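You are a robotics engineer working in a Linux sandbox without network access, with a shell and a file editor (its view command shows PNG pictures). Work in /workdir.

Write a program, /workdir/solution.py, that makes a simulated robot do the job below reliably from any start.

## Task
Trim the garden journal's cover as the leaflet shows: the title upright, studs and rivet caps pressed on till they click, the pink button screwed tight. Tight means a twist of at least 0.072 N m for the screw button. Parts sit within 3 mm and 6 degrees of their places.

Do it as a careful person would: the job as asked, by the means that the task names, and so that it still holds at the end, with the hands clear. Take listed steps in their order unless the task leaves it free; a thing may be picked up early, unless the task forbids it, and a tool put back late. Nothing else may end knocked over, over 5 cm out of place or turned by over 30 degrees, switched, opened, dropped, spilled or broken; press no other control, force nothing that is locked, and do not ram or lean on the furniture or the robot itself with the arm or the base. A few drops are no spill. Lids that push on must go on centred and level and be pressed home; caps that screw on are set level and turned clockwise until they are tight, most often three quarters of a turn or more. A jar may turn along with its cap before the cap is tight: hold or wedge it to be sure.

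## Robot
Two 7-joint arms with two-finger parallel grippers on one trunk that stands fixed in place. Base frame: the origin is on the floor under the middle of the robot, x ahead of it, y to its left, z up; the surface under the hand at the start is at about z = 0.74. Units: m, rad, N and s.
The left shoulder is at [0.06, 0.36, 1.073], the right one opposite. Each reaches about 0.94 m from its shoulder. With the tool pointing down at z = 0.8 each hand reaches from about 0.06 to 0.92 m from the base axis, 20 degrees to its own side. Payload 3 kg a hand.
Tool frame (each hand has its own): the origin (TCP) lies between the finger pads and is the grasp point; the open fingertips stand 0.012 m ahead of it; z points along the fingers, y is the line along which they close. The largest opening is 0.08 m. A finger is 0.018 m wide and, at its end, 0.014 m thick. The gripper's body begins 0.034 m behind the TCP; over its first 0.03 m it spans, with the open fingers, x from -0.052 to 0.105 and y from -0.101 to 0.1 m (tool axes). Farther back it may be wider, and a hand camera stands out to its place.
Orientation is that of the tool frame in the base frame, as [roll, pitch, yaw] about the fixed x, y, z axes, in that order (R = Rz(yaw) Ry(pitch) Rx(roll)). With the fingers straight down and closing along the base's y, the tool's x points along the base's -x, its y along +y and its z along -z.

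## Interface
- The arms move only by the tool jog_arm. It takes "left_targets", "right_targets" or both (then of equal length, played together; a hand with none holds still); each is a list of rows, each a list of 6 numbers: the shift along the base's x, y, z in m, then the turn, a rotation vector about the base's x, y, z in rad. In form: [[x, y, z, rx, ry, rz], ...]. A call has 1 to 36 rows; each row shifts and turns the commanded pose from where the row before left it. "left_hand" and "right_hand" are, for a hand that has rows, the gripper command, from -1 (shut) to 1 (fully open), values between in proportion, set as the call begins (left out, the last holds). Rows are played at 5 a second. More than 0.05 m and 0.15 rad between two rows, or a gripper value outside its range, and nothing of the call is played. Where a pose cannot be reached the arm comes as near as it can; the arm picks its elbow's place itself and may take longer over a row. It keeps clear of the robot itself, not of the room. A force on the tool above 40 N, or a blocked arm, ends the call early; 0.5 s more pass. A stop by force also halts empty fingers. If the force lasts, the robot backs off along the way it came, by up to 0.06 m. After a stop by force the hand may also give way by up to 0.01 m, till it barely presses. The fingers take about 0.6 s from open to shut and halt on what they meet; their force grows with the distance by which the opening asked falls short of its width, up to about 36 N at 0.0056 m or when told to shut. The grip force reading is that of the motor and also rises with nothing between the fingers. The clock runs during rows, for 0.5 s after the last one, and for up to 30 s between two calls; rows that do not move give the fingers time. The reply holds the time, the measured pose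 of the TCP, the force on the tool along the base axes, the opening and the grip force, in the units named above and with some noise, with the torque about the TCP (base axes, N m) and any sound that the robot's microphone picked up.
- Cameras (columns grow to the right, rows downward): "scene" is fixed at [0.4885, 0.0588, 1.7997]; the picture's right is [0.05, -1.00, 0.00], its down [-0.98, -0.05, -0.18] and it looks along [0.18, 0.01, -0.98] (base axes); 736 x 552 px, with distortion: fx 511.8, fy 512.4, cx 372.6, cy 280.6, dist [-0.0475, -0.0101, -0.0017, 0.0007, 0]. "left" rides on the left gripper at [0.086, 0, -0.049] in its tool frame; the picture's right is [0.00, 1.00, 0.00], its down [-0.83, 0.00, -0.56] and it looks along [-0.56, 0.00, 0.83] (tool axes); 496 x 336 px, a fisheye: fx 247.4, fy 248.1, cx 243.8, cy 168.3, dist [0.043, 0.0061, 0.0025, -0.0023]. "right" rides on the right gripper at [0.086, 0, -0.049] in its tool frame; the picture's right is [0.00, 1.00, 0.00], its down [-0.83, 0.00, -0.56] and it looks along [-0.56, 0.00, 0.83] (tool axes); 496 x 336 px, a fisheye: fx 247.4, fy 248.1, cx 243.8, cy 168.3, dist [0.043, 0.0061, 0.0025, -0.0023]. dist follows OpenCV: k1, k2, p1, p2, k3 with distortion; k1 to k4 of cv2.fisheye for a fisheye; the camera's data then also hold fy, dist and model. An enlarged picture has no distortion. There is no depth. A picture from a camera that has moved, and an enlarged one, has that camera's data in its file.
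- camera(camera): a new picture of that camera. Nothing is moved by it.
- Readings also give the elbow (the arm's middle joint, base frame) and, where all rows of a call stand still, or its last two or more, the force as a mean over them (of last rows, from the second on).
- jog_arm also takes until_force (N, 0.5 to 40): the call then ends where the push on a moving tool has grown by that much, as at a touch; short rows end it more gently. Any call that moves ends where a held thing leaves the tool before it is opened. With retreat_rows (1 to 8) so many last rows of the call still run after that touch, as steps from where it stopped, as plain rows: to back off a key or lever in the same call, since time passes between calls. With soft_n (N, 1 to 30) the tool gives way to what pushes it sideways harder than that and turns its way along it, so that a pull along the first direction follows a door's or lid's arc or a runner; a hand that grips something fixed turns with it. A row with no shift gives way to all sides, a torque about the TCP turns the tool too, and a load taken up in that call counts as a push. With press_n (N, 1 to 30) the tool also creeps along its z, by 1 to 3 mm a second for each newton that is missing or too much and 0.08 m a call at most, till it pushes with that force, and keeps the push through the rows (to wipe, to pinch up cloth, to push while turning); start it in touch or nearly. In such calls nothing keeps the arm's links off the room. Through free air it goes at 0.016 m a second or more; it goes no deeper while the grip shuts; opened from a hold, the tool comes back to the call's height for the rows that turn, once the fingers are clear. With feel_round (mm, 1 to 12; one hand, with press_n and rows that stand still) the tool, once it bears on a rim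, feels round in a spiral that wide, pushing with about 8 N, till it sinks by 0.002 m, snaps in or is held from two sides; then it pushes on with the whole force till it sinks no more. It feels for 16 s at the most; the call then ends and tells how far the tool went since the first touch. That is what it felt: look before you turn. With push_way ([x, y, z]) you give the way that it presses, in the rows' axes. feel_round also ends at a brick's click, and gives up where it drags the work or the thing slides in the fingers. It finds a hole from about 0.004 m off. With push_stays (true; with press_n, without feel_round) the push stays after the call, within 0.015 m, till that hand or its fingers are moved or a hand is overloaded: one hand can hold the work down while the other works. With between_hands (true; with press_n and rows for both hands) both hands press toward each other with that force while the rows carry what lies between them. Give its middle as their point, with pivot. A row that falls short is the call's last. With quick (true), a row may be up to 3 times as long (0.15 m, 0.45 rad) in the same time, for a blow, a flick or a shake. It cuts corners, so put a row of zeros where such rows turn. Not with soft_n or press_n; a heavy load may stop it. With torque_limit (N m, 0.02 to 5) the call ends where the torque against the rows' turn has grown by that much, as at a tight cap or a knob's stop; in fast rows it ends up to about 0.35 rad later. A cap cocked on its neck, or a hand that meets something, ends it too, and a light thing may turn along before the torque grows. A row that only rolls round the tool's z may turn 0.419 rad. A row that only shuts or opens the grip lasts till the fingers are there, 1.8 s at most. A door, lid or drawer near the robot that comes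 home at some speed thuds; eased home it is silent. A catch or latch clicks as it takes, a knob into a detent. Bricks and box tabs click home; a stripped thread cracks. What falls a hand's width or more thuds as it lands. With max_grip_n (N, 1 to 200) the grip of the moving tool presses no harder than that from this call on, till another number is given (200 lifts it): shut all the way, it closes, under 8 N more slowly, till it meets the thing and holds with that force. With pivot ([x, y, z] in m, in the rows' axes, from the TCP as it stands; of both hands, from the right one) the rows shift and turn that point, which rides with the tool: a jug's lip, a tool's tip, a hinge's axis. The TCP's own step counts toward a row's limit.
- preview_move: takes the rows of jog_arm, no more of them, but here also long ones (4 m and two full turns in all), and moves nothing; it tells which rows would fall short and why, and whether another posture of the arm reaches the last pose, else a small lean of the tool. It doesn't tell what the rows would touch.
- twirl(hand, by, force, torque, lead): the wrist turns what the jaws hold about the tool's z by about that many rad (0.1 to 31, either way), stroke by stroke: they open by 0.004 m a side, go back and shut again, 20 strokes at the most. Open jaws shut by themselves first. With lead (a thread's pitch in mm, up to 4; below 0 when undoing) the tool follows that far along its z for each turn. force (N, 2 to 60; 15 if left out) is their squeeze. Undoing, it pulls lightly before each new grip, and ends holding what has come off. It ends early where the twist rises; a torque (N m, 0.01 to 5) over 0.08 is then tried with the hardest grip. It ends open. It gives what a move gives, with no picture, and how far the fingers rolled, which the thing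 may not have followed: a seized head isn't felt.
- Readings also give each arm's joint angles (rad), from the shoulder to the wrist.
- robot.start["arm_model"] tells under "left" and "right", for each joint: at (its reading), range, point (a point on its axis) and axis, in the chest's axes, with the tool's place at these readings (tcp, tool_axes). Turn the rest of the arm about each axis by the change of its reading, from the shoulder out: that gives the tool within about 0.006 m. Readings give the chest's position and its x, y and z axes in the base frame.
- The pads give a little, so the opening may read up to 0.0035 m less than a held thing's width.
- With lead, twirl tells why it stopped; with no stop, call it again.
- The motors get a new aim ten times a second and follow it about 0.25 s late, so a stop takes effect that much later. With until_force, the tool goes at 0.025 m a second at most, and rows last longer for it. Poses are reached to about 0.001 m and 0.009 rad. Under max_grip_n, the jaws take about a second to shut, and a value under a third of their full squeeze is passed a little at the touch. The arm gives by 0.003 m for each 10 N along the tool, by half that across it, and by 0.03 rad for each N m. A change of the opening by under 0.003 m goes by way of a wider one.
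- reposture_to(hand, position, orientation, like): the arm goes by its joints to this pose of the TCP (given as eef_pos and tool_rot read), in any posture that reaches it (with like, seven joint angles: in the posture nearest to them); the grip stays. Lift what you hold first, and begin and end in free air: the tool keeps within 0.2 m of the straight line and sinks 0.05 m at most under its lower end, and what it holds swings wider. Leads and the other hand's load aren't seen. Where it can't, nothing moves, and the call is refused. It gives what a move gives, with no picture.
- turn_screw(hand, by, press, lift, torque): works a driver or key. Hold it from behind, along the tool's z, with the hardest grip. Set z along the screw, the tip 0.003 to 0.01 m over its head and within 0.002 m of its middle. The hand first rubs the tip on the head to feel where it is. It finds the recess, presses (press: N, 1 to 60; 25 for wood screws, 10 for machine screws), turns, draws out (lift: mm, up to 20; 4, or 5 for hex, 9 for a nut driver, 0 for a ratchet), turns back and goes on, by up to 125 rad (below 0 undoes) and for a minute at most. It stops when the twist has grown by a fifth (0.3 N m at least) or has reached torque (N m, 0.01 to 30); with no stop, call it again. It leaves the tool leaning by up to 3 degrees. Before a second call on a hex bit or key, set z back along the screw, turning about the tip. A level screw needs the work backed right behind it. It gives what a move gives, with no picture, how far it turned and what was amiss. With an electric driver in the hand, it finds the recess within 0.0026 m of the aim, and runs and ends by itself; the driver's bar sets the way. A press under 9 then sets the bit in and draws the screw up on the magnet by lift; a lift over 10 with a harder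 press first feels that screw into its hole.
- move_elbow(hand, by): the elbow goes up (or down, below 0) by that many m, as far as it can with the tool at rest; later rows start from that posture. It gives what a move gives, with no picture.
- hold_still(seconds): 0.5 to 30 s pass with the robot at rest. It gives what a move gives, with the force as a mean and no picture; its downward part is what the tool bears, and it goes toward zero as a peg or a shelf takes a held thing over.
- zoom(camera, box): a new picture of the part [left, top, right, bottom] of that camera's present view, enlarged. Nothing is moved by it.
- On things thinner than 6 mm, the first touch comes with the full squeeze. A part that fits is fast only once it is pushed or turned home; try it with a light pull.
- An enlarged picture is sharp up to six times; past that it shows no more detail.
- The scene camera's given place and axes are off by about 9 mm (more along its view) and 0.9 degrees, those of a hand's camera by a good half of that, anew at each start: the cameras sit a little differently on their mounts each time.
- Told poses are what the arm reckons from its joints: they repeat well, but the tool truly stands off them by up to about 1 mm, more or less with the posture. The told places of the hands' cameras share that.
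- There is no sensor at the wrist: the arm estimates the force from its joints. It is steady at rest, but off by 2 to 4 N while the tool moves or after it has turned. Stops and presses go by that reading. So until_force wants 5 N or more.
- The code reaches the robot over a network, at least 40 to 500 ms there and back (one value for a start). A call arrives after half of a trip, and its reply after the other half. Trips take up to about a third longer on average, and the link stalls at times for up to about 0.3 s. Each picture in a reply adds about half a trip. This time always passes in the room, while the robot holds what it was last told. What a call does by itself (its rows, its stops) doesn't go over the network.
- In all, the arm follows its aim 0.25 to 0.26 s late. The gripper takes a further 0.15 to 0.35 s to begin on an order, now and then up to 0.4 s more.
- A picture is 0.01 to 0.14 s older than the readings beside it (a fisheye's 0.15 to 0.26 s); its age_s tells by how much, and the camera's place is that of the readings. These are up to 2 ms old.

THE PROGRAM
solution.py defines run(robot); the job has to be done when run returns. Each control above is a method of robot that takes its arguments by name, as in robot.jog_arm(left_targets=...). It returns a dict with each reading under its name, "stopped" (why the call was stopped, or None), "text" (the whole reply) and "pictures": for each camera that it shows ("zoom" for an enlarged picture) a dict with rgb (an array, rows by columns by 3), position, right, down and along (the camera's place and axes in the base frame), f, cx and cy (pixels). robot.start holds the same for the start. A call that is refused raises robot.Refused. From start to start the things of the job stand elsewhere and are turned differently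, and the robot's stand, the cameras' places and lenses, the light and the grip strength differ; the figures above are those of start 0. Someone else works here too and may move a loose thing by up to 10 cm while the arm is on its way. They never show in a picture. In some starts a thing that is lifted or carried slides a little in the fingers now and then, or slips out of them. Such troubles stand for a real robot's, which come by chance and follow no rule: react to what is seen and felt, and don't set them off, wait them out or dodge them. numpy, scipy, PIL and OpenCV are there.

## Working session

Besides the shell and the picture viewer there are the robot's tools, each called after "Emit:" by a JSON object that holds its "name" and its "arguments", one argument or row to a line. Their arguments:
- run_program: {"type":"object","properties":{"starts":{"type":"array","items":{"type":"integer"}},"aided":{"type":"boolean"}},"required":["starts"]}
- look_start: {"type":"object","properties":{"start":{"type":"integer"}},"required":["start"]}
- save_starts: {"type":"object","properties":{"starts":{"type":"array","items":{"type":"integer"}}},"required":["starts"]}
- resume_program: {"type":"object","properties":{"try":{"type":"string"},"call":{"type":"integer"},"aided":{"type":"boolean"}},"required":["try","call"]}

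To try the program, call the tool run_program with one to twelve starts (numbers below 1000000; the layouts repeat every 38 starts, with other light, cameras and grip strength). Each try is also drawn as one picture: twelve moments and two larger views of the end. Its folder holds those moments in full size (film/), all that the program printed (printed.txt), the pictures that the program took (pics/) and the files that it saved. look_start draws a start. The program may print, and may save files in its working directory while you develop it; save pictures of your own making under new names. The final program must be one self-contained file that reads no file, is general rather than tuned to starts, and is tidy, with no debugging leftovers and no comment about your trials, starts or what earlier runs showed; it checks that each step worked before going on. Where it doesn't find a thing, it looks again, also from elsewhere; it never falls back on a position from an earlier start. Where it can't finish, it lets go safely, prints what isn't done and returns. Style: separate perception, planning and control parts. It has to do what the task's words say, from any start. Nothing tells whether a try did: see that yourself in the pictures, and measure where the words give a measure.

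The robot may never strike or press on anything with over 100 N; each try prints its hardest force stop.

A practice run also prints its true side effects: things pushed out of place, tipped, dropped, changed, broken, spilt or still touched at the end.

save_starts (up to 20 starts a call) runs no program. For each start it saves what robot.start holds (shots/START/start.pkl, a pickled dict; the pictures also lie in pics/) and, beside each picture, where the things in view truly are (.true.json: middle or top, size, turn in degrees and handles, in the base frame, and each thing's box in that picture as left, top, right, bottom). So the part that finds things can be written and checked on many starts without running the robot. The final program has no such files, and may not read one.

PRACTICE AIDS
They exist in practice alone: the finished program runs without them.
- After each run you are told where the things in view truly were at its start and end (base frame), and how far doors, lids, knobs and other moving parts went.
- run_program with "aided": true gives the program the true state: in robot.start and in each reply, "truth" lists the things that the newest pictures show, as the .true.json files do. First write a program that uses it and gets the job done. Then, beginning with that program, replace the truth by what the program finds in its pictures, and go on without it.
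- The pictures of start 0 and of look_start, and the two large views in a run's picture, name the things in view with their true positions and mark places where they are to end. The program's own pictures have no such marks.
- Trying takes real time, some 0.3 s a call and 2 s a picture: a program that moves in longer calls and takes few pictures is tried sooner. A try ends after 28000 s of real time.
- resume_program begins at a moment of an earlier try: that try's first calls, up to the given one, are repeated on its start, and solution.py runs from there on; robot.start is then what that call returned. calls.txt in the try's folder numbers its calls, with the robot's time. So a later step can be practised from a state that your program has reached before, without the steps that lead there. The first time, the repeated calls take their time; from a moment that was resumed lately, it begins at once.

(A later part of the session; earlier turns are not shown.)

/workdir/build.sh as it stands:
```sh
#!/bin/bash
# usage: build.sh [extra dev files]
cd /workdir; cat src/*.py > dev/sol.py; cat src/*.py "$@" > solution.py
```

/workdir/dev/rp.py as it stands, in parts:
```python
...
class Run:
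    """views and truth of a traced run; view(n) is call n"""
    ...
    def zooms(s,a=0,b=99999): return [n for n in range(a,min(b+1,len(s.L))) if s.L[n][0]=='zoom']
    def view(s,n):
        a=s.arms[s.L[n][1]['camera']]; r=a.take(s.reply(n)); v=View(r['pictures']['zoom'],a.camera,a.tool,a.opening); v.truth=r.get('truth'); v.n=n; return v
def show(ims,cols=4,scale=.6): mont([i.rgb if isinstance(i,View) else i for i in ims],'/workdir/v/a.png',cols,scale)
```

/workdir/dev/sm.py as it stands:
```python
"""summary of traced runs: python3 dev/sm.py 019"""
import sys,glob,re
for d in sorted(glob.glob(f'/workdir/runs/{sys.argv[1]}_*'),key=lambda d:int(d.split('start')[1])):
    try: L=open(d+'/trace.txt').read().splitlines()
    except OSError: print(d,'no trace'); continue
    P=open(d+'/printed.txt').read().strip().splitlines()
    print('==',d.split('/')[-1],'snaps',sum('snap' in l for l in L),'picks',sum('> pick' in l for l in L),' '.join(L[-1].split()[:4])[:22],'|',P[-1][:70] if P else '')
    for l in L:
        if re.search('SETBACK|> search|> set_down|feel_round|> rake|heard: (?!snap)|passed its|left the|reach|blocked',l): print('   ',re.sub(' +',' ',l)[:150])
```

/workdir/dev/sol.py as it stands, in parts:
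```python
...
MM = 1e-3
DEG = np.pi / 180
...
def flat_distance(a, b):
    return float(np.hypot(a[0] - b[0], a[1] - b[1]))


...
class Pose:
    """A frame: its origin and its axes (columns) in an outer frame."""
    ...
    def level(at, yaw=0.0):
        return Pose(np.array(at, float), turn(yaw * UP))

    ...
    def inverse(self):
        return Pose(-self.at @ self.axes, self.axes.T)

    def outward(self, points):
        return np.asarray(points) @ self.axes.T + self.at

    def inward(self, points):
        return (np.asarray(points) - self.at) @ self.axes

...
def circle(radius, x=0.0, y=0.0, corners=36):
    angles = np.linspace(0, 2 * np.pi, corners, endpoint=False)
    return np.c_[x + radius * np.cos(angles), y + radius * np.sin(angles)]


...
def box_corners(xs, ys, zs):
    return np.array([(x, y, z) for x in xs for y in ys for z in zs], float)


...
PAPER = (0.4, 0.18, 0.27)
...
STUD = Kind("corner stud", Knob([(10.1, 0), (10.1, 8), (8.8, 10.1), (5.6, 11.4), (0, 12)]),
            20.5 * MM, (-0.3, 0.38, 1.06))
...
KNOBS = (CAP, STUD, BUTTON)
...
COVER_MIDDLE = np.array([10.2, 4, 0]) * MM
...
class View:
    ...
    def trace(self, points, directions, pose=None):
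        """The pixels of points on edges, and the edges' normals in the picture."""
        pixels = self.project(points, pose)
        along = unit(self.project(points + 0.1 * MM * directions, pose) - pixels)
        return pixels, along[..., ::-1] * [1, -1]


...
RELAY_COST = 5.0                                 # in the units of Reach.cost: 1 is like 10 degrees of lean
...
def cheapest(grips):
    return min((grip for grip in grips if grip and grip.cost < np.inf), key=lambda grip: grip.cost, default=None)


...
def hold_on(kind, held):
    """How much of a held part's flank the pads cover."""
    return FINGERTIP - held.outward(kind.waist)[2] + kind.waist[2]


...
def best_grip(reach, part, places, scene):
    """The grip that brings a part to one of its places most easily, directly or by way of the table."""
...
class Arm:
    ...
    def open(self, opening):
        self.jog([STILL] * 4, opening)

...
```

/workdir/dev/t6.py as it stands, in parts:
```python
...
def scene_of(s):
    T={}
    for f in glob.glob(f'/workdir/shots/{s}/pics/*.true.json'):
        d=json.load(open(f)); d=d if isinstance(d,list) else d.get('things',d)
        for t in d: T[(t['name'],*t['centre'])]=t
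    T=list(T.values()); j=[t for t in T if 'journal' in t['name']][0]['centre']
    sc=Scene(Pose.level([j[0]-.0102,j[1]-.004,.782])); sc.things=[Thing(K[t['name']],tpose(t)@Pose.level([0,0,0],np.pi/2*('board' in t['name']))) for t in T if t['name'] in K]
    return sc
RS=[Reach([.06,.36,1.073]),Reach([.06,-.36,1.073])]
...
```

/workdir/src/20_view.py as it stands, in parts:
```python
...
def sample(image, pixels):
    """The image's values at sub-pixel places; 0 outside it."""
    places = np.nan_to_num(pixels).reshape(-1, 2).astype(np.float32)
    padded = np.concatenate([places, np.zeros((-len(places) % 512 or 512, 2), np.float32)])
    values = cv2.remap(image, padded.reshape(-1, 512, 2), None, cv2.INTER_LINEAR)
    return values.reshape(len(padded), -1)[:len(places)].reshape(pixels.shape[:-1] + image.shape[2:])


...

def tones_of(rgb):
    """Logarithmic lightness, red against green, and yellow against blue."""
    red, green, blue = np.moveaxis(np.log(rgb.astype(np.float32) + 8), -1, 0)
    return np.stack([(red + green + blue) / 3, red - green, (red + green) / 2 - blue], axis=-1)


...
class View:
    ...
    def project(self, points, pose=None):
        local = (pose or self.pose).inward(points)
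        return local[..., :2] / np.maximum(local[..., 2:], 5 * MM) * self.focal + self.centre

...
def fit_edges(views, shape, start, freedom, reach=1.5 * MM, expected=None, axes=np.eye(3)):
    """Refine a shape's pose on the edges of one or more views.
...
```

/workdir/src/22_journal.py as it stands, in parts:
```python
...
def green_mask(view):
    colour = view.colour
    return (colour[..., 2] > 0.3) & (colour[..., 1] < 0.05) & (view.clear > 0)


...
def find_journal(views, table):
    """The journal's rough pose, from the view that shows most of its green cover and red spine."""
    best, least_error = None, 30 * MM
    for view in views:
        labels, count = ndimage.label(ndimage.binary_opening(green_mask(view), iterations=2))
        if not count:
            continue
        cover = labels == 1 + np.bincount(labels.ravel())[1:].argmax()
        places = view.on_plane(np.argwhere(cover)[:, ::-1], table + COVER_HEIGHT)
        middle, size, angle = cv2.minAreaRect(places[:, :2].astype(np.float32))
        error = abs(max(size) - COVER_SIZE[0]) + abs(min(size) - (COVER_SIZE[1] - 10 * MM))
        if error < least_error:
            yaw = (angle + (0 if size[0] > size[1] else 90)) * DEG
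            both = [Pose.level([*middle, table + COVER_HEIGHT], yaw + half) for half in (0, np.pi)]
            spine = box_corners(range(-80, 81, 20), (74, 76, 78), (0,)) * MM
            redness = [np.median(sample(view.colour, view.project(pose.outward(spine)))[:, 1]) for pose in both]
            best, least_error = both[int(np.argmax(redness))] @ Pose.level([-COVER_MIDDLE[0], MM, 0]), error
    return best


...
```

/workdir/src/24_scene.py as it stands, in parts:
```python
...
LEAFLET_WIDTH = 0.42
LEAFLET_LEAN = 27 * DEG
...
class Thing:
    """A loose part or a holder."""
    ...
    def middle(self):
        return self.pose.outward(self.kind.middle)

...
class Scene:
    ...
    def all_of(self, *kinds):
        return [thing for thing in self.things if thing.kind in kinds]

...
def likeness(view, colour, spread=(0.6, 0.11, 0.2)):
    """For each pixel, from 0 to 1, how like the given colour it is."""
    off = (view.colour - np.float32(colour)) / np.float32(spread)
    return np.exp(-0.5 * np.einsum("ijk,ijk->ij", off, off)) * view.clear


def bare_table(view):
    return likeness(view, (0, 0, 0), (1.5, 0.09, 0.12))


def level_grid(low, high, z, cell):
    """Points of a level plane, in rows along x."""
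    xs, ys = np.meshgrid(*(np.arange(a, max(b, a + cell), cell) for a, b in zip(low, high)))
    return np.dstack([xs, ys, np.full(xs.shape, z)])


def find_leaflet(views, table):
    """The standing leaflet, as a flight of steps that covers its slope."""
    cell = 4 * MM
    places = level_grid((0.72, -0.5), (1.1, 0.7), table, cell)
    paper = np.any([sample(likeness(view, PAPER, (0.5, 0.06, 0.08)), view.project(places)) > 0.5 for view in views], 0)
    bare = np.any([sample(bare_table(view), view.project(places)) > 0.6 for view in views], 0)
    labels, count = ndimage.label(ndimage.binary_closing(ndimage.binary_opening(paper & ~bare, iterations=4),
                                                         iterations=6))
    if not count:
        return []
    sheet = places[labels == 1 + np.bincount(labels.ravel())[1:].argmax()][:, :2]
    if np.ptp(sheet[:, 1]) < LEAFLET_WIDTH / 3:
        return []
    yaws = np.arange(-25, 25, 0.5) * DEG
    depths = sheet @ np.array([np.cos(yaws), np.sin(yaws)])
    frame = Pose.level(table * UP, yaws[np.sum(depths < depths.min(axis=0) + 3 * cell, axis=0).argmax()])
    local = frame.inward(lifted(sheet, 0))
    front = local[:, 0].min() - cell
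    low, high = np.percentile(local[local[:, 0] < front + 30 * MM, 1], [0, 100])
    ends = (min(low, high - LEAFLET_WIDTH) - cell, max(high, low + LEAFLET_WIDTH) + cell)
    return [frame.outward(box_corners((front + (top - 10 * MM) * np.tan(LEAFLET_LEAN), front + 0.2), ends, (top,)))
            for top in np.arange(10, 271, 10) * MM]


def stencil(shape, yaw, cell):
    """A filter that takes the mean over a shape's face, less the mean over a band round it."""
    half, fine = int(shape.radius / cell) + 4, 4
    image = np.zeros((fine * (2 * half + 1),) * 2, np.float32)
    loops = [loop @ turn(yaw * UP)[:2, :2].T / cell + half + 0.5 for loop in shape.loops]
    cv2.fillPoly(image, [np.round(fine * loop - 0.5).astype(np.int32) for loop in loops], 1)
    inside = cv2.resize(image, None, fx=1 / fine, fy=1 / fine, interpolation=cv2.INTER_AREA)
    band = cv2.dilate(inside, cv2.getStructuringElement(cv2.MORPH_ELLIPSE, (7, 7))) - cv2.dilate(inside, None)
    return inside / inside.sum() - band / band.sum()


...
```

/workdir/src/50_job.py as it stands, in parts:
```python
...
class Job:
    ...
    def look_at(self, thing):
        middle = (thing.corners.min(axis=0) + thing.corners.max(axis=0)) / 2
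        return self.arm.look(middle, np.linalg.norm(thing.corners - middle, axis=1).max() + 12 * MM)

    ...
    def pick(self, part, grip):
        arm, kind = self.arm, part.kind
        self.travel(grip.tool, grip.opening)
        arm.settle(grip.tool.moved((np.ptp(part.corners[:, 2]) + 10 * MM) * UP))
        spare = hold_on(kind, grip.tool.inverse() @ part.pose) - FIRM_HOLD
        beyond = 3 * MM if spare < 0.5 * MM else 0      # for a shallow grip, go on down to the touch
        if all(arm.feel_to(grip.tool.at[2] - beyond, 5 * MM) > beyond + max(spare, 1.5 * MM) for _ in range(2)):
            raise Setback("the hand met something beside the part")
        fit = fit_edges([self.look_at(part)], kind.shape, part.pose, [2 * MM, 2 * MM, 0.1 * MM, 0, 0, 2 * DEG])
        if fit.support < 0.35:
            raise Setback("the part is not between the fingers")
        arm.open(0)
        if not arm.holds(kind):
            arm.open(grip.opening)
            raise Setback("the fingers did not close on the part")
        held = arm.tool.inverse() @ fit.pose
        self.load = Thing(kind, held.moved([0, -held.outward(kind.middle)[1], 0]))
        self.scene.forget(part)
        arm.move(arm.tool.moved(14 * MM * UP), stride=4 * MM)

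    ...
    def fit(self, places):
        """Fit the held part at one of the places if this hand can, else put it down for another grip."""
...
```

Emit:
{"name": "run_program", "arguments": {
  "starts": [0,2,11,12,14,15,17,18],
  "aided": true
}}

```text
start 0: the program ran to its end; ended at 959 s after 397 calls; force stops 0; side effects: none; picture: runs/019_start0/film.png
truly, at the start (base frame, m): title card middle [0.811, 0.305, 0.758], turned -91.0 degrees; label frame middle [0.746, 0.307, 0.759], turned -91.0 degrees; lace rosette middle [0.675, 0.343, 0.759], turned -91.0 degrees; copper bezel middle [0.673, 0.26, 0.76], turned -91.0 degrees; key charm middle [0.789, -0.154, 0.759], turned -104.0 degrees; corner stud middle [0.855, -0.237, 0.746], turned -89.0 degrees; corner stud middle [0.57, -0.045, 0.746], turned -159.0 degrees; corner stud middle [0.59, 0.145, 0.746], turned -32.0 degrees; corner stud middle [0.774, -0.347, 0.746], turned 62.0 degrees; rivet cap middle [0.639, -0.264, 0.745], turned 177.0 degrees; rivet cap middle [0.688, -0.268, 0.745], turned 158.0 degrees; rivet cap middle [0.874, 0.162, 0.745], turned 74.0 degrees; screw button middle [0.71, -0.16, 0.748], turned 102.0 degrees; peg board middle [0.739, 0.307, 0.751], turned -91.0 degrees; garden journal middle [0.74, 0.05, 0.774], turned -90.0 degrees
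truly, at the end (base frame, m): title card middle [0.79, 0.046, 0.783], turned -90.0 degrees; label frame middle [0.789, 0.046, 0.787], turned -90.0 degrees; lace rosette middle [0.73, 0.046, 0.784], turned -60.0 degrees; copper bezel middle [0.73, 0.047, 0.789], turned -87.0 degrees; key charm middle [0.678, 0.045, 0.784], turned -90.0 degrees; corner stud middle [0.657, 0.101, 0.788], turned -120.0 degrees; corner stud middle [0.825, 0.1, 0.788], turned -69.0 degrees; corner stud middle [0.824, -0.008, 0.788], turned -141.0 degrees; corner stud middle [0.656, -0.007, 0.788], turned 62.0 degrees; rivet cap middle [0.789, 0.012, 0.795], turned 164.0 degrees; rivet cap middle [0.678, 0.071, 0.792], turned 157.0 degrees; rivet cap middle [0.79, 0.082, 0.795], turned 73.0 degrees; screw button middle [0.731, 0.047, 0.8], turned 87.0 degrees
The cover is trimmed.

start 2: the program ran to its end; ended at 877 s after 392 calls; force stops 0; side effects: none; picture: runs/019_start2/film.png
truly, at the start (base frame, m): title card middle [0.774, 0.358, 0.758], turned -95.0 degrees; label frame middle [0.709, 0.364, 0.759], turned -95.0 degrees; lace rosette middle [0.641, 0.406, 0.759], turned -95.0 degrees; copper bezel middle [0.633, 0.323, 0.76], turned -95.0 degrees; key charm middle [0.767, -0.151, 0.759], turned -125.0 degrees; corner stud middle [0.87, -0.184, 0.746], turned 80.0 degrees; corner stud middle [0.504, 0.131, 0.746], turned -72.0 degrees; corner stud middle [0.544, -0.154, 0.746], turned 107.0 degrees; corner stud middle [0.531, 0.01, 0.746], turned 47.0 degrees; rivet cap middle [0.845, 0.097, 0.745], turned -171.0 degrees; rivet cap middle [0.613, -0.097, 0.745], turned -28.0 degrees; rivet cap middle [0.476, -0.073, 0.745], turned -22.0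 degrees; screw button middle [0.672, -0.116, 0.748], turned 38.0 degrees; peg board middle [0.702, 0.365, 0.751], turned -95.0 degrees; garden journal middle [0.69, 0.1, 0.774], turned -90.0 degrees; charm rest middle [0.768, -0.15, 0.751], turned -125.0 degrees
truly, at the end (base frame, m): title card middle [0.74, 0.096, 0.783], turned -90.0 degrees; label frame middle [0.739, 0.095, 0.787], turned -90.0 degrees; lace rosette middle [0.681, 0.096, 0.784], turned -90.0 degrees; copper bezel middle [0.681, 0.095, 0.789], turned -98.0 degrees; key charm middle [0.628, 0.093, 0.784], turned -90.0 degrees; corner stud middle [0.607, 0.041, 0.788], turned 79.0 degrees; corner stud middle [0.775, 0.041, 0.788], turned -71.0 degrees; corner stud middle [0.607, 0.149, 0.788], turned 116.0 degrees; corner stud middle [0.775, 0.149, 0.788], turned 38.0 degrees; rivet cap middle [0.74, 0.13, 0.795], turned -171.0 degrees; rivet cap middle [0.628, 0.119, 0.792], turned -35.0 degrees; rivet cap middle [0.739, 0.06, 0.794], turned -21.0 degrees; screw button middle [0.681, 0.095, 0.8], turned 29.0 degrees
The cover is trimmed.

start 11: the program ran to its end; ended at 342 s after 169 calls; force stops 0; side effects: none; picture: runs/019_start11/film.png
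truly, at the start (base frame, m): title card middle [0.67, 0.28, 0.758], turned -56.0 degrees; label frame middle [0.617, 0.243, 0.759], turned -56.0 degrees; lace rosette middle [0.537, 0.232, 0.759], turned -56.0 degrees; copper bezel middle [0.584, 0.163, 0.76], turned -56.0 degrees; key charm middle [0.748, -0.256, 0.759], turned -119.0 degrees; corner stud middle [0.585, -0.32, 0.746], turned -116.0 degrees; corner stud middle [0.607, -0.185, 0.746], turned -25.0 degrees; corner stud middle [0.689, -0.162, 0.746], turned 76.0 degrees; corner stud middle [0.628, -0.12, 0.746], turned 71.0 degrees; rivet cap middle [0.831, 0.044, 0.745], turned 29.0 degrees; rivet cap middle [0.78, -0.118, 0.745], turned 174.0 degrees; rivet cap middle [0.637, -0.346, 0.745], turned -140.0 degrees; screw button middle [0.846, -0.361, 0.748], turned -16.0 degrees; charm rest middle [0.749, -0.255, 0.751], turned -119.0 degrees; garden journal middle [0.69, 0.0, 0.774], turned -90.0 degrees; peg board middle [0.61, 0.239, 0.751], turned -56.0 degrees
truly, at the end (base frame, m): title card middle [0.739, -0.003, 0.783], turned -90.0 degrees; label frame middle [0.74, -0.004, 0.787], turned -90.0 degrees; lace rosette middle [0.537, 0.232, 0.759], turned -56.0 degrees; copper bezel middle [0.584, 0.163, 0.76], turned -56.0 degrees; key charm middle [0.628, -0.006, 0.784], turned -90.0 degrees; corner stud middle [0.585, -0.32, 0.746], turned -116.0 degrees; corner stud middle [0.607, -0.185, 0.746], turned -25.0 degrees; corner stud middle [0.689, -0.162, 0.746], turned 76.0 degrees; corner stud middle [0.628, -0.12, 0.746], turned 71.0 degrees; rivet cap middle [0.831, 0.044, 0.745], turned 29.0 degrees; rivet cap middle [0.628, 0.02, 0.792], turned 173.0 degrees; rivet cap middle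 [0.74, -0.038, 0.795], turned -140.0 degrees; screw button middle [0.846, -0.361, 0.748], turned -16.0 degrees; garden journal middle [0.691, 0.001, 0.774], turned -90.0 degrees; peg board middle [0.61, 0.239, 0.751], turned -56.0 degrees; charm rest middle [0.749, -0.255, 0.751], turned -119.0 degrees
rivet cap: none is found within reach
rivet cap: none is found within reach
rivet cap: none is found within reach
rivet cap: none is found within reach
rivet cap: none is found within reach
rivet cap: none is found within reach

start 12: the program ran to its end; ended at 910 s after 378 calls; force stops 0; side effects: none; picture: runs/019_start12/film.png
truly, at the start (base frame, m): title card middle [0.662, 0.298, 0.758], turned -53.0 degrees; label frame middle [0.61, 0.259, 0.759], turned -53.0 degrees; lace rosette middle [0.531, 0.243, 0.759], turned -53.0 degrees; copper bezel middle [0.582, 0.177, 0.76], turned -53.0 degrees; key charm middle [0.738, -0.268, 0.759], turned -114.0 degrees; corner stud middle [0.667, -0.174, 0.746], turned -97.0 degrees; corner stud middle [0.597, -0.322, 0.746], turned 130.0 degrees; corner stud middle [0.653, -0.427, 0.746], turned -125.0 degrees; corner stud middle [0.832, -0.074, 0.746], turned 150.0 degrees; rivet cap middle [0.577, -0.241, 0.745], turned 63.0 degrees; rivet cap middle [0.5, -0.113, 0.745], turned 128.0 degrees; rivet cap middle [0.723, -0.17, 0.745], turned -86.0 degrees; screw button middle [0.484, -0.034, 0.748], turned -171.0 degrees; peg board middle [0.604, 0.254, 0.751], turned -53.0 degrees; charm rest middle [0.738, -0.267, 0.751], turned -114.0 degrees; garden journal middle [0.69, 0.0, 0.774], turned -90.0 degrees
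truly, at the end (base frame, m): title card middle [0.738, -0.003, 0.783], turned -90.0 degrees; label frame middle [0.739, -0.004, 0.787], turned -90.0 degrees; lace rosette middle [0.68, -0.004, 0.784], turned -30.0 degrees; copper bezel middle [0.68, -0.003, 0.789], turned -51.0 degrees; key charm middle [0.627, -0.005, 0.784], turned -90.0 degrees; corner stud middle [0.774, -0.057, 0.788], turned -56.0 degrees; corner stud middle [0.606, 0.05, 0.788], turned 159.0 degrees; corner stud middle [0.606, -0.058, 0.788], turned -125.0 degrees; corner stud middle [0.832, -0.074, 0.746], turned 150.0 degrees; rivet cap middle [0.739, -0.038, 0.795], turned 65.0 degrees; rivet cap middle [0.739, 0.032, 0.795], turned 127.0 degrees; rivet cap middle [0.627, 0.02, 0.792], turned -86.0 degrees; screw button middle [0.68, -0.003, 0.8], turned -178.0 degrees; garden journal middle [0.69, 0.001, 0.774], turned -90.0 degrees; leaflet middle [0.987, -0.018, 0.873], turned -89.0 degrees; charm rest middle [0.738, -0.267, 0.751], turned -114.0 degrees
copper bezel: the part is not between the fingers
corner stud: none is found within reach
corner stud: none is found within reach
corner stud: none is found within reach
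corner stud: none is found within reach
corner stud: none is found within reach

start 14: the program ran to its end; ended at 1002 s after 400 calls; force stops 0; side effects: none; picture: runs/019_start14/film.png
truly, at the start (base frame, m): title card middle [0.76, 0.363, 0.758], turned -87.0 degrees; label frame middle [0.695, 0.36, 0.759], turned -87.0 degrees; lace rosette middle [0.621, 0.392, 0.759], turned -87.0 degrees; copper bezel middle [0.625, 0.309, 0.76], turned -87.0 degrees; key charm middle [0.693, -0.019, 0.759], turned -67.0 degrees; corner stud middle [0.481, 0.143, 0.746], turned -163.0 degrees; corner stud middle [0.508, 0.04, 0.746], turned -130.0 degrees; corner stud middle [0.606, -0.032, 0.746], turned 86.0 degrees; corner stud middle [0.634, -0.179, 0.746], turned -28.0 degrees; rivet cap middle [0.55, 0.057, 0.745], turned 83.0 degrees; rivet cap middle [0.587, -0.267, 0.745], turned 28.0 degrees; rivet cap middle [0.738, -0.128, 0.745], turned 16.0 degrees; screw button middle [0.571, -0.084, 0.748], turned -139.0 degrees; peg board middle [0.687, 0.36, 0.751], turned -87.0 degrees; charm rest middle [0.693, -0.019, 0.751], turned -67.0 degrees; garden journal middle [0.69, 0.15, 0.774], turned -90.0 degrees
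truly, at the end (base frame, m): title card middle [0.739, 0.147, 0.783], turned -91.0 degrees; label frame middle [0.739, 0.147, 0.787], turned -90.0 degrees; lace rosette middle [0.68, 0.146, 0.784], turned -90.0 degrees; copper bezel middle [0.68, 0.146, 0.789], turned -91.0 degrees; key charm middle [0.627, 0.145, 0.784], turned -90.0 degrees; corner stud middle [0.774, 0.201, 0.788], turned 155.0 degrees; corner stud middle [0.606, 0.201, 0.788], turned -129.0 degrees; corner stud middle [0.774, 0.093, 0.788], turned 87.0 degrees; corner stud middle [0.606, 0.093, 0.788], turned -28.0 degrees; rivet cap middle [0.739, 0.182, 0.795], turned 84.0 degrees; rivet cap middle [0.627, 0.171, 0.792], turned 31.0 degrees; rivet cap middle [0.739, 0.112, 0.795], turned 17.0 degrees; screw button middle [0.68, 0.147, 0.8], turned -150.0 degrees; peg board middle [0.687, 0.36, 0.751], turned -87.0 degrees
The cover is trimmed.

start 15: the program ran to its end; ended at 591 s after 320 calls; force stops 0; side effects: none; picture: runs/019_start15/film.png
truly, at the start (base frame, m): title card middle [0.811, 0.348, 0.758], turned -76.0 degrees; label frame middle [0.748, 0.332, 0.759], turned -76.0 degrees; lace rosette middle [0.669, 0.348, 0.759], turned -76.0 degrees; copper bezel middle [0.69, 0.268, 0.76], turned -76.0 degrees; key charm middle [0.788, -0.146, 0.759], turned -116.0 degrees; corner stud middle [0.886, -0.043, 0.746], turned 37.0 degrees; corner stud middle [0.858, -0.171, 0.746], turned -37.0 degrees; corner stud middle [0.633, -0.316, 0.746], turned 51.0 degrees; corner stud middle [0.61, -0.047, 0.746], turned 167.0 degrees; rivet cap middle [0.561, -0.03, 0.745], turned -42.0 degrees; rivet cap middle [0.843, -0.014, 0.745], turned 123.0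 degrees; rivet cap middle [0.681, -0.302, 0.745], turned 34.0 degrees; screw button middle [0.692, -0.027, 0.748], turned -120.0 degrees; charm rest middle [0.788, -0.145, 0.751], turned -116.0 degrees; garden journal middle [0.74, 0.1, 0.774], turned -90.0 degrees; peg board middle [0.74, 0.33, 0.751], turned -76.0 degrees
truly, at the end (base frame, m): title card middle [0.79, 0.096, 0.783], turned -90.0 degrees; label frame middle [0.789, 0.096, 0.787], turned -90.0 degrees; lace rosette middle [0.731, 0.096, 0.784], turned -60.0 degrees; copper bezel middle [0.731, 0.096, 0.789], turned 75.0 degrees; key charm middle [0.678, 0.094, 0.784], turned -90.0 degrees; corner stud middle [0.886, -0.043, 0.746], turned 37.0 degrees; corner stud middle [0.858, -0.171, 0.746], turned -37.0 degrees; corner stud middle [0.633, -0.316, 0.746], turned 51.0 degrees; corner stud middle [0.61, -0.047, 0.746], turned 167.0 degrees; rivet cap middle [0.79, 0.131, 0.795], turned -44.0 degrees; rivet cap middle [0.678, 0.12, 0.792], turned 31.0 degrees; screw button middle [0.692, -0.027, 0.748], turned -120.0 degrees; garden journal middle [0.741, 0.1, 0.774], turned -90.0 degrees; charm rest middle [0.788, -0.145, 0.751], turned -116.0 degrees; leaflet middle [1.036, 0.075, 0.873], turned -88.0 degrees; peg board middle [0.74, 0.33, 0.751], turned -76.0 degrees
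copper bezel: stopped in row 8 (left hand): the held thing left the tool; the commanded pose is now the measured one
screw button: the part is not between the fingers
screw button: the part is not between the fingers
screw button: the part is not between the fingers
screw button: the part is not between the fingers
screw button: the part is not between the fingers

start 17: the program ran to its end; ended at 874 s after 396 calls; force stops 0; side effects: none; picture: runs/019_start17/film.png
truly, at the start (base frame, m): title card middle [0.771, 0.286, 0.758], turned -88.0 degrees; label frame middle [0.706, 0.284, 0.759], turned -88.0 degrees; lace rosette middle [0.633, 0.316, 0.759], turned -88.0 degrees; copper bezel middle [0.635, 0.233, 0.76], turned -88.0 degrees; key charm middle [0.81, -0.171, 0.759], turned -113.0 degrees; corner stud middle [0.876, 0.185, 0.746], turned 122.0 degrees; corner stud middle [0.528, 0.083, 0.746], turned -166.0 degrees; corner stud middle [0.586, -0.25, 0.746], turned -86.0 degrees; corner stud middle [0.761, -0.318, 0.746], turned 170.0 degrees; rivet cap middle [0.591, 0.102, 0.745], turned -52.0 degrees; rivet cap middle [0.679, -0.221, 0.745], turned -83.0 degrees; rivet cap middle [0.599, -0.16, 0.745], turned 78.0 degrees; screw button middle [0.885, -0.193, 0.748], turned 140.0 degrees; peg board middle [0.698, 0.283, 0.751], turned -88.0 degrees; charm rest middle [0.81, -0.17, 0.751], turned -113.0 degrees; garden journal middle [0.74, 0.05, 0.774], turned -90.0 degrees
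truly, at the end (base frame, m): title card middle [0.789, 0.046, 0.783], turned -90.0 degrees; label frame middle [0.789, 0.046, 0.787], turned -90.0 degrees; lace rosette middle [0.73, 0.046, 0.784], turned -60.0 degrees; copper bezel middle [0.731, 0.047, 0.789], turned -89.0 degrees; key charm middle [0.677, 0.045, 0.784], turned -91.0 degrees; corner stud middle [0.824, -0.008, 0.788], turned 112.0 degrees; corner stud middle [0.824, 0.1, 0.788], turned -92.0 degrees; corner stud middle [0.656, 0.1, 0.788], turned -77.0 degrees; corner stud middle [0.656, -0.008, 0.788], turned 169.0 degrees; rivet cap middle [0.789, 0.011, 0.795], turned -53.0 degrees; rivet cap middle [0.677, 0.07, 0.792], turned -85.0 degrees; rivet cap middle [0.789, 0.081, 0.795], turned 76.0 degrees; screw button middle [0.73, 0.046, 0.8], turned 128.0 degrees
The cover is trimmed.

start 18: the program ran to its end; ended at 903 s after 402 calls; force stops 0; side effects: none; picture: runs/019_start18/film.png
truly, at the start (base frame, m): title card middle [0.637, 0.348, 0.758], turned -58.0 degrees; label frame middle [0.582, 0.313, 0.759], turned -58.0 degrees; lace rosette middle [0.502, 0.305, 0.759], turned -58.0 degrees; copper bezel middle [0.546, 0.234, 0.76], turned -58.0 degrees; key charm middle [0.81, -0.09, 0.759], turned -117.0 degrees; corner stud middle [0.746, -0.215, 0.746], turned -14.0 degrees; corner stud middle [0.646, -0.156, 0.746], turned -45.0 degrees; corner stud middle [0.473, -0.14, 0.746], turned -55.0 degrees; corner stud middle [0.819, -0.274, 0.746], turned -130.0 degrees; rivet cap middle [0.563, -0.113, 0.745], turned -162.0 degrees; rivet cap middle [0.728, -0.135, 0.745], turned 85.0 degrees; rivet cap middle [0.906, -0.167, 0.745], turned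 -55.0 degrees; screw button middle [0.546, -0.044, 0.748], turned -154.0 degrees; peg board middle [0.576, 0.309, 0.751], turned -58.0 degrees; garden journal middle [0.69, 0.05, 0.774], turned -90.0 degrees; charm rest middle [0.811, -0.089, 0.751], turned -117.0 degrees
truly, at the end (base frame, m): title card middle [0.739, 0.045, 0.783], turned -90.0 degrees; label frame middle [0.739, 0.045, 0.787], turned -90.0 degrees; lace rosette middle [0.681, 0.045, 0.784], turned -30.0 degrees; copper bezel middle [0.681, 0.045, 0.789], turned -53.0 degrees; key charm middle [0.628, 0.044, 0.784], turned -90.0 degrees; corner stud middle [0.607, 0.1, 0.788], turned 6.0 degrees; corner stud middle [0.775, -0.008, 0.788], turned -94.0 degrees; corner stud middle [0.775, 0.1, 0.788], turned -56.0 degrees; corner stud middle [0.607, -0.008, 0.788], turned -131.0 degrees; rivet cap middle [0.74, 0.081, 0.795], turned -163.0 degrees; rivet cap middle [0.628, 0.07, 0.792], turned 84.0 degrees; rivet cap middle [0.74, 0.011, 0.795], turned -57.0 degrees; screw button middle [0.681, 0.046, 0.8], turned -169.0 degrees; peg board middle [0.576, 0.309, 0.751], turned -58.0 degrees
copper bezel: the part is not between the fingers
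The cover is trimmed.
```

```bash
cd /workdir; python3 dev/sm.py 019 | uniq -f2 | cut -c1-120; grep -h -e SETBACK -e 'measure ->' -e '> pick' -e search runs/019_start15/trace.txt | sed 's/  */ /g' | awk '$1>215' | head -12 | cut -c1-140; cd dev;  python3 - <<'E'
from rp import *
ims=[]
for s in (12,15,18):
    R=Run(f'019_start{s}')
    for l in open(R.dir+'/trace.txt'):
        if 'not between' in l: ims.append(R.view(int(l.split()[0]))); break
show(ims,3)
for s in (11,12):
    R=Run(f'019_start{s}'); print(R.scene.leaflet[0])
E
```

```text
== 019_start0 snaps 7 picks 13 397 959 cpu 113.299119 | The cover is trimmed.
    332 809 press [right 10] {'feel_round': 3} -> stopped in row 8 (right hand): it sank and bears again, or is held fro
== 019_start2 snaps 8 picks 13 392 877 cpu 88.8230323 | The cover is trimmed.
    161 314 ! heard: pop
== 019_start11 snaps 2 picks 5 169 342 cpu 95.7481337 | rivet cap: none is found within reach
    169 342 SETBACK none is found within reach
== 019_start12 snaps 6 picks 13 378 910 cpu 121.067464 | corner stud: none is found within reach
    223 453 SETBACK the part is not between the fingers
    378 910 SETBACK none is found within reach
== 019_start14 snaps 7 picks 13 400 1002 cpu 111.49109 | The cover is trimmed.
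== 019_start15 snaps 3 picks 15 320 590 cpu 95.2623199 | screw button: the part is not between the fingers
    232 445 ! stopped in row 8 (left hand): the held thing left the tool; the commanded pose is now the measured one
    232 445 SETBACK stopped in row 8 (left hand): the held thing left the tool; the commanded pose is now the measured o
    233 446 > search [copper bezel]
    269 507 SETBACK the part is not between the fingers
== 019_start17 snaps 7 picks 13 396 874 cpu 102.981018 | The cover is trimmed.
== 019_start18 snaps 7 picks 14 402 902 cpu 121.150776 | The cover is trimmed.
    225 416 SETBACK the part is not between the fingers
223 429 > pick [<grip c0.9 P[690.3 268.2 765.6] y125.1 t179.5 o48>]
232 445 SETBACK stopped in row 8 (left hand): the held thing left the tool; the commanded pose is now the measured one
233 446 > search [copper bezel]
242 463 > pick [<grip c0.2 P[695.4 220.5 756.7] y103.7 t164.5 o48>]
265 498 > pick [<grip c0.1 P[692.8 -26.7 755.2] y100.0 t180.0 o38>]
269 507 SETBACK the part is not between the fingers
275 514 > pick [<grip c0.1 P[693. -26.9 754.7] y100.0 t180.0 o38>]
279 523 SETBACK the part is not between the fingers
285 531 > pick [<grip c0.1 P[693.1 -26.9 754.6] y100.0 t180.0 o38>]
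289 540 SETBACK the part is not between the fingers
295 547 > pick [<grip c0.1 P[693.1 -26.9 754.5] y100.0 t180.0 o38>]
299 556 SETBACK the part is not between the fingers
[[ 0.89 -0.3   0.75]
 [ 0.85  0.14  0.75]
 [ 1.09 -0.28  0.75]
 [ 1.05  0.16  0.75]]
[[ 0.89 -0.24  0.75]
 [ 0.88  0.2   0.75]
 [ 1.09 -0.23  0.75]
 [ 1.08  0.21  0.75]]
```

View /workdir/v/a.png

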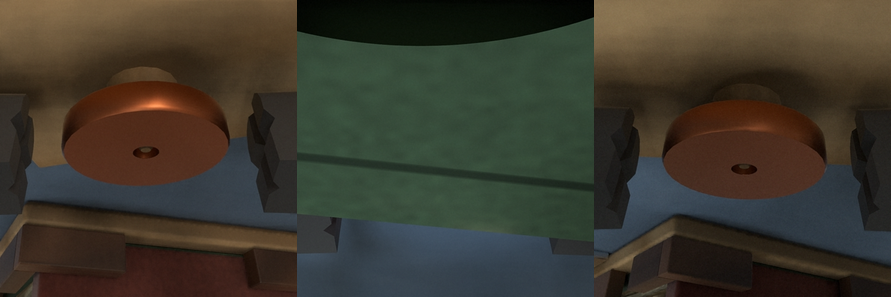

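```bash
cd /workdir
python3 - <<'E'
p='src/24_scene.py'; s=open(p).read()
a=s.index('def find_leaflet'); b=s.index('def stencil')
s=s[:a]+'''def find_leaflet(views, table):
    """The standing leaflet, found by its foot, as a flight of steps that covers its slope."""
    cell = 2 * MM
    places = level_grid((0.72, -0.5), (1.1, 0.7), table, cell)
    paper = np.any([sample(likeness(view, PAPER, (0.5, 0.06, 0.08)), view.project(places)) > 0.5 for view in views], 0)
    bare = np.any([sample(bare_table(view), view.project(places)) > 0.6 for view in views], 0)
    sheet = largest_patch(ndimage.binary_opening(ndimage.binary_closing(paper & ~bare, iterations=4), iterations=12))
    foot = places[np.arange(len(sheet)), sheet.argmax(axis=1)][sheet.any(axis=1)]
    if len(foot) * cell < LEAFLET_WIDTH / 3:
        return []
    lines = [Pose.level(point, yaw * DEG) for point in foot[::5] for yaw in np.arange(-20, 20, 0.25)]
    offsets = np.array([line.inward(foot)[:, 0] for line in lines])
    line = lines[np.sum(np.exp(-(offsets / cell) ** 2) - (offsets < -3 * cell), axis=1).argmax()]
    local = line.inward(foot)
    low, high = np.percentile(local[local[:, 0] < 30 * MM, 1], [0, 100])
    ends = (min(low, high - LEAFLET_WIDTH) - cell, max(high, low + LEAFLET_WIDTH) + cell)
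    return [line.outward(box_corners(((top - 8 * MM) * np.tan(LEAFLET_LEAN), 0.2), ends, (top,)))
            for top in np.arange(4, 271, 4) * MM]


'''+s[b:]
open(p,'w').write(s)
p='src/20_view.py'; s=open(p).read()
s=s.replace('''def tones_of(rgb):''','''def largest_patch(mask):
    labels, count = ndimage.label(mask)
    return labels == 1 + np.bincount(labels.ravel())[1:].argmax() if count else mask


def tones_of(rgb):''')
open(p,'w').write(s)
p='src/22_journal.py'; s=open(p).read()
s=s.replace('''        labels, count = ndimage.label(ndimage.binary_opening(green_mask(view), iterations=2))
        if not count:
            continue
        cover = labels == 1 + np.bincount(labels.ravel())[1:].argmax()
''','''        cover = largest_patch(ndimage.binary_opening(green_mask(view), iterations=2))
        if not cover.any():
            continue
''')
open(p,'w').write(s)
p='src/50_job.py'; s=open(p).read()
a=s.index('        fit = fit_edges([self.look_at(part)]'); b=s.index('        arm.open(0)')
s=s[:a]+s[b:]
s=s.replace("held = arm.tool.inverse() @ fit.pose","held = arm.tool.inverse() @ part.pose")
open(p,'w').write(s)
E
cd dev; python3 - <<'E'
from rp import *
for s in (0,2,11,12,14,15,17,18): Run(f'019_start{s}')
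E
cd ..; ./build.sh dev/trace.py; cd dev; python3 - <<'E'
from rp import *
ims=[]
for s in (0,2,11,12,14,15,17,18):
    R=Run(f'019_start{s}'); V=[R.view(n) for n in R.zooms(0,34)]
    L=find_leaflet(V,R.scene.table); a,b=L[1][:2]; J=R.scene.journal.outward(COVER_MIDDLE)
    T=[t for v in V for t in v.truth if t['name']=='leaflet'][0]
    print(s,((a+b)/2-T['centre'])*1e3,round(np.degrees(np.arctan2(*(a-b)[1::-1])),1),T['yaw'],round(np.linalg.norm(a-b),3),(T['centre']-J)[:2]*1e3,T['size'])
    if s in (11,12):
        v=V[2]; im=v.rgb.copy()
        for st in L[::4]:
            for u in v.project(np.linspace(st[0],st[1],20)): cv2.circle(im,tuple(np.clip(u,-999,999).astype(int).tolist()),1,(255,0,0),-1)
        ims.append(im)
show(ims,2,.8)
E
```

```text
Traceback (most recent call last):
  File "<stdin>", line 5, in <module>
IndexError: list index out of range
```

```bash
cd /workdir/dev; python3 - <<'E'
from rp import *
ims=[]
for s in (0,11,12):
    R=Run(f'019_start{s}'); views=[R.view(n) for n in R.zooms(0,34)]
    places = level_grid((0.72, -0.5), (1.1, 0.7), R.scene.table, .002)
    paper = np.any([sample(likeness(view, PAPER, (0.5, 0.06, 0.08)), view.project(places)) > 0.5 for view in views], 0)
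    bare = np.any([sample(bare_table(view), view.project(places)) > 0.6 for view in views], 0)
    ims+=[np.dstack([paper*255,paper*255,bare*255]).astype(np.uint8).transpose(1,0,2)[::-1,50:546][:,::-1].copy()]
    ims.append(views[2].rgb)
show(ims[1::2]+ims[::2],3,.6)
E
```

```text
(no output)
```

View /workdir/v/a.png

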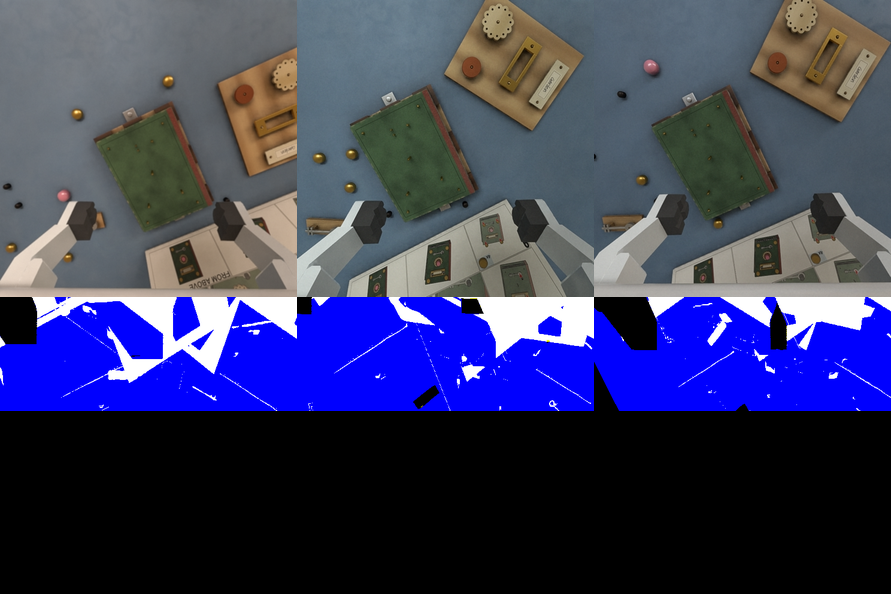

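```bash
cd /workdir/dev; sed -i "s/a=s.arms\[s.L\[n\]\[1\]\['camera'\]\]; r=a.take(s.reply(n))/a=s.arms[s.L[n][1]['camera']]; a.take(next(s.L[m][2] for m in range(n,-1,-1) if 'left_eef_pos' in s.L[m][2])); r=s.reply(n)/" rp.py; cat > t9.py <<'E'
from rp import *
for d in sorted(glob.glob(f'/workdir/runs/{sys.argv[1]}_*')):
    R=Run(d.split('/')[-1]); V=[R.view(n) for n in R.zooms(0,34)]
    L=find_leaflet(V,R.scene.table); a,b=L[1][:2]; J=R.scene.journal.outward(COVER_MIDDLE)
    T=[t for n in R.zooms() for t in R.L[n][2]['truth'] if t['name']=='leaflet']
    if not T: print(d[-8:],(a+b)/2-J); continue
    T=T[0]; print(d[-8:],((a+b)/2-T['centre'])[:2]*1e3,round(np.degrees(np.arctan2(*(a-b)[1::-1])),1),T['yaw'],round(np.linalg.norm(a-b),3),(T['centre']-J)[:2]*1e3,T['size'])
E
python3 t9.py 019
```

```text
9_start0 [-93.14   0.89] -89.8 -90.0 0.428 [272.15 100.68] [0.42, 0.193, 0.265]
_start11 [-92.53  -4.06] -85.0 -85.0 0.443 [281.15 -71.17] [0.42, 0.193, 0.265]
_start12 [-93.28  -0.61] -88.5 -89.0 0.432 [296.93 -18.52] [0.42, 0.193, 0.265]
_start14 [-91.78  12.24] -97.8 -98.0 0.439 [286.07  33.12] [0.42, 0.193, 0.265]
_start15 [-91.35  -5.71] -88.2 -88.0 0.432 [295.33 -25.54] [0.42, 0.193, 0.265]
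_start17 [-93.74   0.1 ] -90.3 -90.0 0.426 [286.52 -33.39] [0.42, 0.193, 0.265]
_start18 [-92.41   2.81] -91.7 -92.0 0.436 [281.2 128.7] [0.42, 0.193, 0.265]
9_start2 [-92.49   6.6 ] -93.8 -94.0 0.425 [294.11 -36.55] [0.42, 0.193, 0.265]
```

```bash
cd /workdir; sed -i 's/((top - 8 \* MM) \* np.tan(LEAFLET_LEAN)/((top - 10 * MM) * np.tan(LEAFLET_LEAN)/' src/24_scene.py; ./build.sh dev/trace.py
cd dev; cat > t10.py <<'E'
from t6 import *
from multiprocessing import Pool
def leaf(x,y,yaw=0):
    line=Pose.level([x,y,.74],yaw*DEG)@Pose.level([-.0925,0,0])
    return [line.outward(box_corners(((top - 10 * MM) * np.tan(LEAFLET_LEAN), 0.2), (-.214,.214), (top,))) for top in np.arange(4, 271, 4) * MM]
def f(a):
    jx,jy,dx,dy=a
    sc=Scene(Pose.level([jx-.0102,jy-.004,.782]),leaf(jx+.285,jy)); t=Thing(STUD,Pose.level([jx+dx,jy+dy,.74]))
    g=cheapest(best_grip(r,t,[],sc) for r in RS if flat_distance(r.shoulder,t.middle)<.91)
    return '#' if g is None else str(min(9,int(g.cost-RELAY_COST)))
if __name__=='__main__':
  for s,l in ((11,(.971,-.071,5)),(12,(.987,-.018,1))):
    sc=scene_of(s); sc.leaflet=leaf(*l); t=max(sc.all_of(*KNOBS),key=lambda t:t.middle[0]-abs(t.middle[1]))
    g=cheapest(best_grip(r,t,[],sc) for r in RS); print(s,g and (g.cost-5,g.tool.axes[:,2],g.tool.axes[:,0],hold_on(t.kind,g.tool.inverse()@t.pose)))
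  with Pool(2) as P:
    for jx,jy in ((.69,0),(.69,.05),(.69,.1),(.69,.15),(.74,.05),(.74,.1),(.74,.2)):
        print(jx,jy,*[''.join(P.map(f,[(jx,jy,dx,dy) for dy in np.arange(.12,-.19,-.03)])) for dx in (.14,.165)],flush=True)
E
time python3 t10.py
```

```text
11 (np.float64(6.177778204544154), array([ 0.17, -0.03, -0.98]), array([-0.97,  0.19, -0.17]), np.float64(0.0033008073765739164))
12 (np.float64(3.3306697535793344), array([ 0.17,  0.03, -0.98]), array([-0.97, -0.17, -0.17]), np.float64(0.004186343807487249))
0.69 0 223###32211 3479#974332
0.69 0.05 1129#964321 23489#95443
0.69 0.1 0016#545433 22336899654
0.69 0.15 0004#323454 11223475565
0.74 0.05 457#####855 689#####976
0.74 0.1 344######76 559######98
0.74 0.2 333###67667 44899###99#
real	2m10.214s
user	3m55.404s
sys	0m0.550s
```

```bash
cd /workdir; sed 's/  */ /g' runs/019_start2/trace.txt | awk '$1>152 && $1<170' | cut -c1-130;  sed 's/  */ /g' runs/019_start0/trace.txt | awk '$1>320 && $1<336' | cut -c1-130
```

```text
153 300 > line_up [rivet cap (label, open side) <grip c0.0 P[739. 60.2 803.5] y89.8 t179.6 o22>]
155 304 journal P[679.5 95.4 782.2] y0.1 t0.0 3
157 305 measure_in_hand -> P[ 0.8 0.1 13.9] y89.8 t178.5 ERR [-0.4 0.1 1.1] yaw -0.0 tilt 2/0
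159 309 feel_to [left 0.8031] -> 0.001716 @[739.3 59.9 804.8] F[-0.5, 2.3, 3.5] 
160 311 ! heard: snap
160 311 press [left 20] -> None @[739.5 59.2 801.5] F[-4.7, 3.3, 17.2] 
161 314 ! heard: pop
162 315 ! heard: snap
167 322 measure -> <cap P[739.3 60.3 788.7] y-0.4 t2.5 s0.89> ERR [-0.6 0.1 0.2] yaw 0.0 tilt 2/0
167 322 > use [left]
167 322 > examine [<cap P[844.1 93.6 740.5] y-0.0 t0.0 s0.47> -3.317]
321 790 feel_to [right 0.7547 0.005] -> 0.0004005 @[ 854.2 -238.3 754.3] F[1.8, -0.9, -0.2] 
324 794 > line_up [corner stud (foot, spine side) <grip c1.6 P[655.1 99.6 796.7] y170.1 t175.4 o30>]
326 798 journal P[731.1 46.3 782.1] y-0.1 t0.0 1
328 800 measure_in_hand -> P[ 0.6 0.1 14.3] y-160.8 t175.8 ERR [-0.8 -0.6 0.1] yaw 0.0 tilt 0/0
330 804 ! stopped in row 4 (right hand): the force on the tool changed by as much as was asked; the commanded pose now lies on the
330 804 feel_to [right 0.7964] -> 0.004925 @[656.8 100.5 801.3] F[-0.2, 0.1, 3.2] 
331 805 ! stopped in row 3 (right hand): the force on the tool changed by as much as was asked; the commanded pose now lies on the
331 805 feel_to [right 0.7964] -> 0.004925 @[657.1 100.7 801.3] F[-0.6, -1.8, 0.1] 
332 809 ! the right tool went since the first touch: [-0.0024, -0.0003, -0.005]
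332 809 ! heard: snap
332 809 ! stopped in row 8 (right hand): it sank and bears again, or is held from two sides; the commanded pose is now the measure
332 809 press [right 10] {'feel_round': 3} -> stopped in row 8 (right hand): it sank and bears again, or is held from two sides; t
333 809 measure_in_hand -> P[ 0.5 0.1 14.1] y-159.9 t175.8 ERR [-1.1 -0.1 -0.1] yaw 0.0 tilt 1/0
334 812 press [right 20] -> None @[655.4 100.9 795.9] F[-9.0, -9.6, 20.3] 
```

```bash
cd /workdir/dev; python3 - <<'E'
from rp import *
R=Run('019_start2')
for n in range(159,163):
    name,k,r=R.L[n]; print(n,r['clock'],np.array(r['left_eef_pos'])*1e3,r['left_ft_force'],r['left_opening'],[l for l in r['text'].split('\n') if 'heard' in l])
for s in (0,2,14,17,18):
    R=Run(f'019_start{s}'); o=[]
    for n,(name,k,r) in enumerate(R.L):
        if k.get('press_n')==20:
            sd='left' if 'left_targets' in k else 'right'; z=[R.L[m][2].get(sd+'_eef_pos',[0,0,np.nan])[2]*1e3 for m in (n-1,n,n+1)]; o.append(f'{z[1]-z[0]:.1f}/{z[2]-z[1]:.1f}')
    print(s,*o)
E
```

```text
159 308.6 [739.3  59.9 804.8] [-0.5, 2.3, 3.5] 0.0112 []
160 310.9 [739.5  59.2 801.5] [-4.7, 3.3, 17.2] 0.0112 ['heard: snap']
161 313.5 [739.4  59.2 801.6] [1.3, 0.3, 0.6] 0.0223 ['heard: pop']
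162 315.3 [738.8  59.5 828.7] [0.9, 1.3, -0.9] 0.0223 ['heard: snap']
0 -1.2/0.0 -1.7/0.0 -1.7/0.1 0.0/0.0 nan/0.0 -0.4/0.0 -0.1/0.1
2 -1.9/0.0 -3.3/0.1 -1.4/0.0 -1.7/0.1 -2.7/0.1 -2.4/0.1 -2.9/0.0
14 -1.7/0.1 -1.3/0.0 -1.6/0.0 -1.4/0.0 -1.7/0.1 -1.3/0.0 -1.3/0.1
17 -3.2/0.1 -1.2/0.0 -1.3/0.0 -0.2/0.0 -0.2/0.0 -1.5/0.0 -0.1/0.1
18 -1.5/0.1 -1.3/0.0 -1.6/0.0 -1.5/0.1 -0.9/0.1 -2.7/0.0 -0.1/-0.9
```

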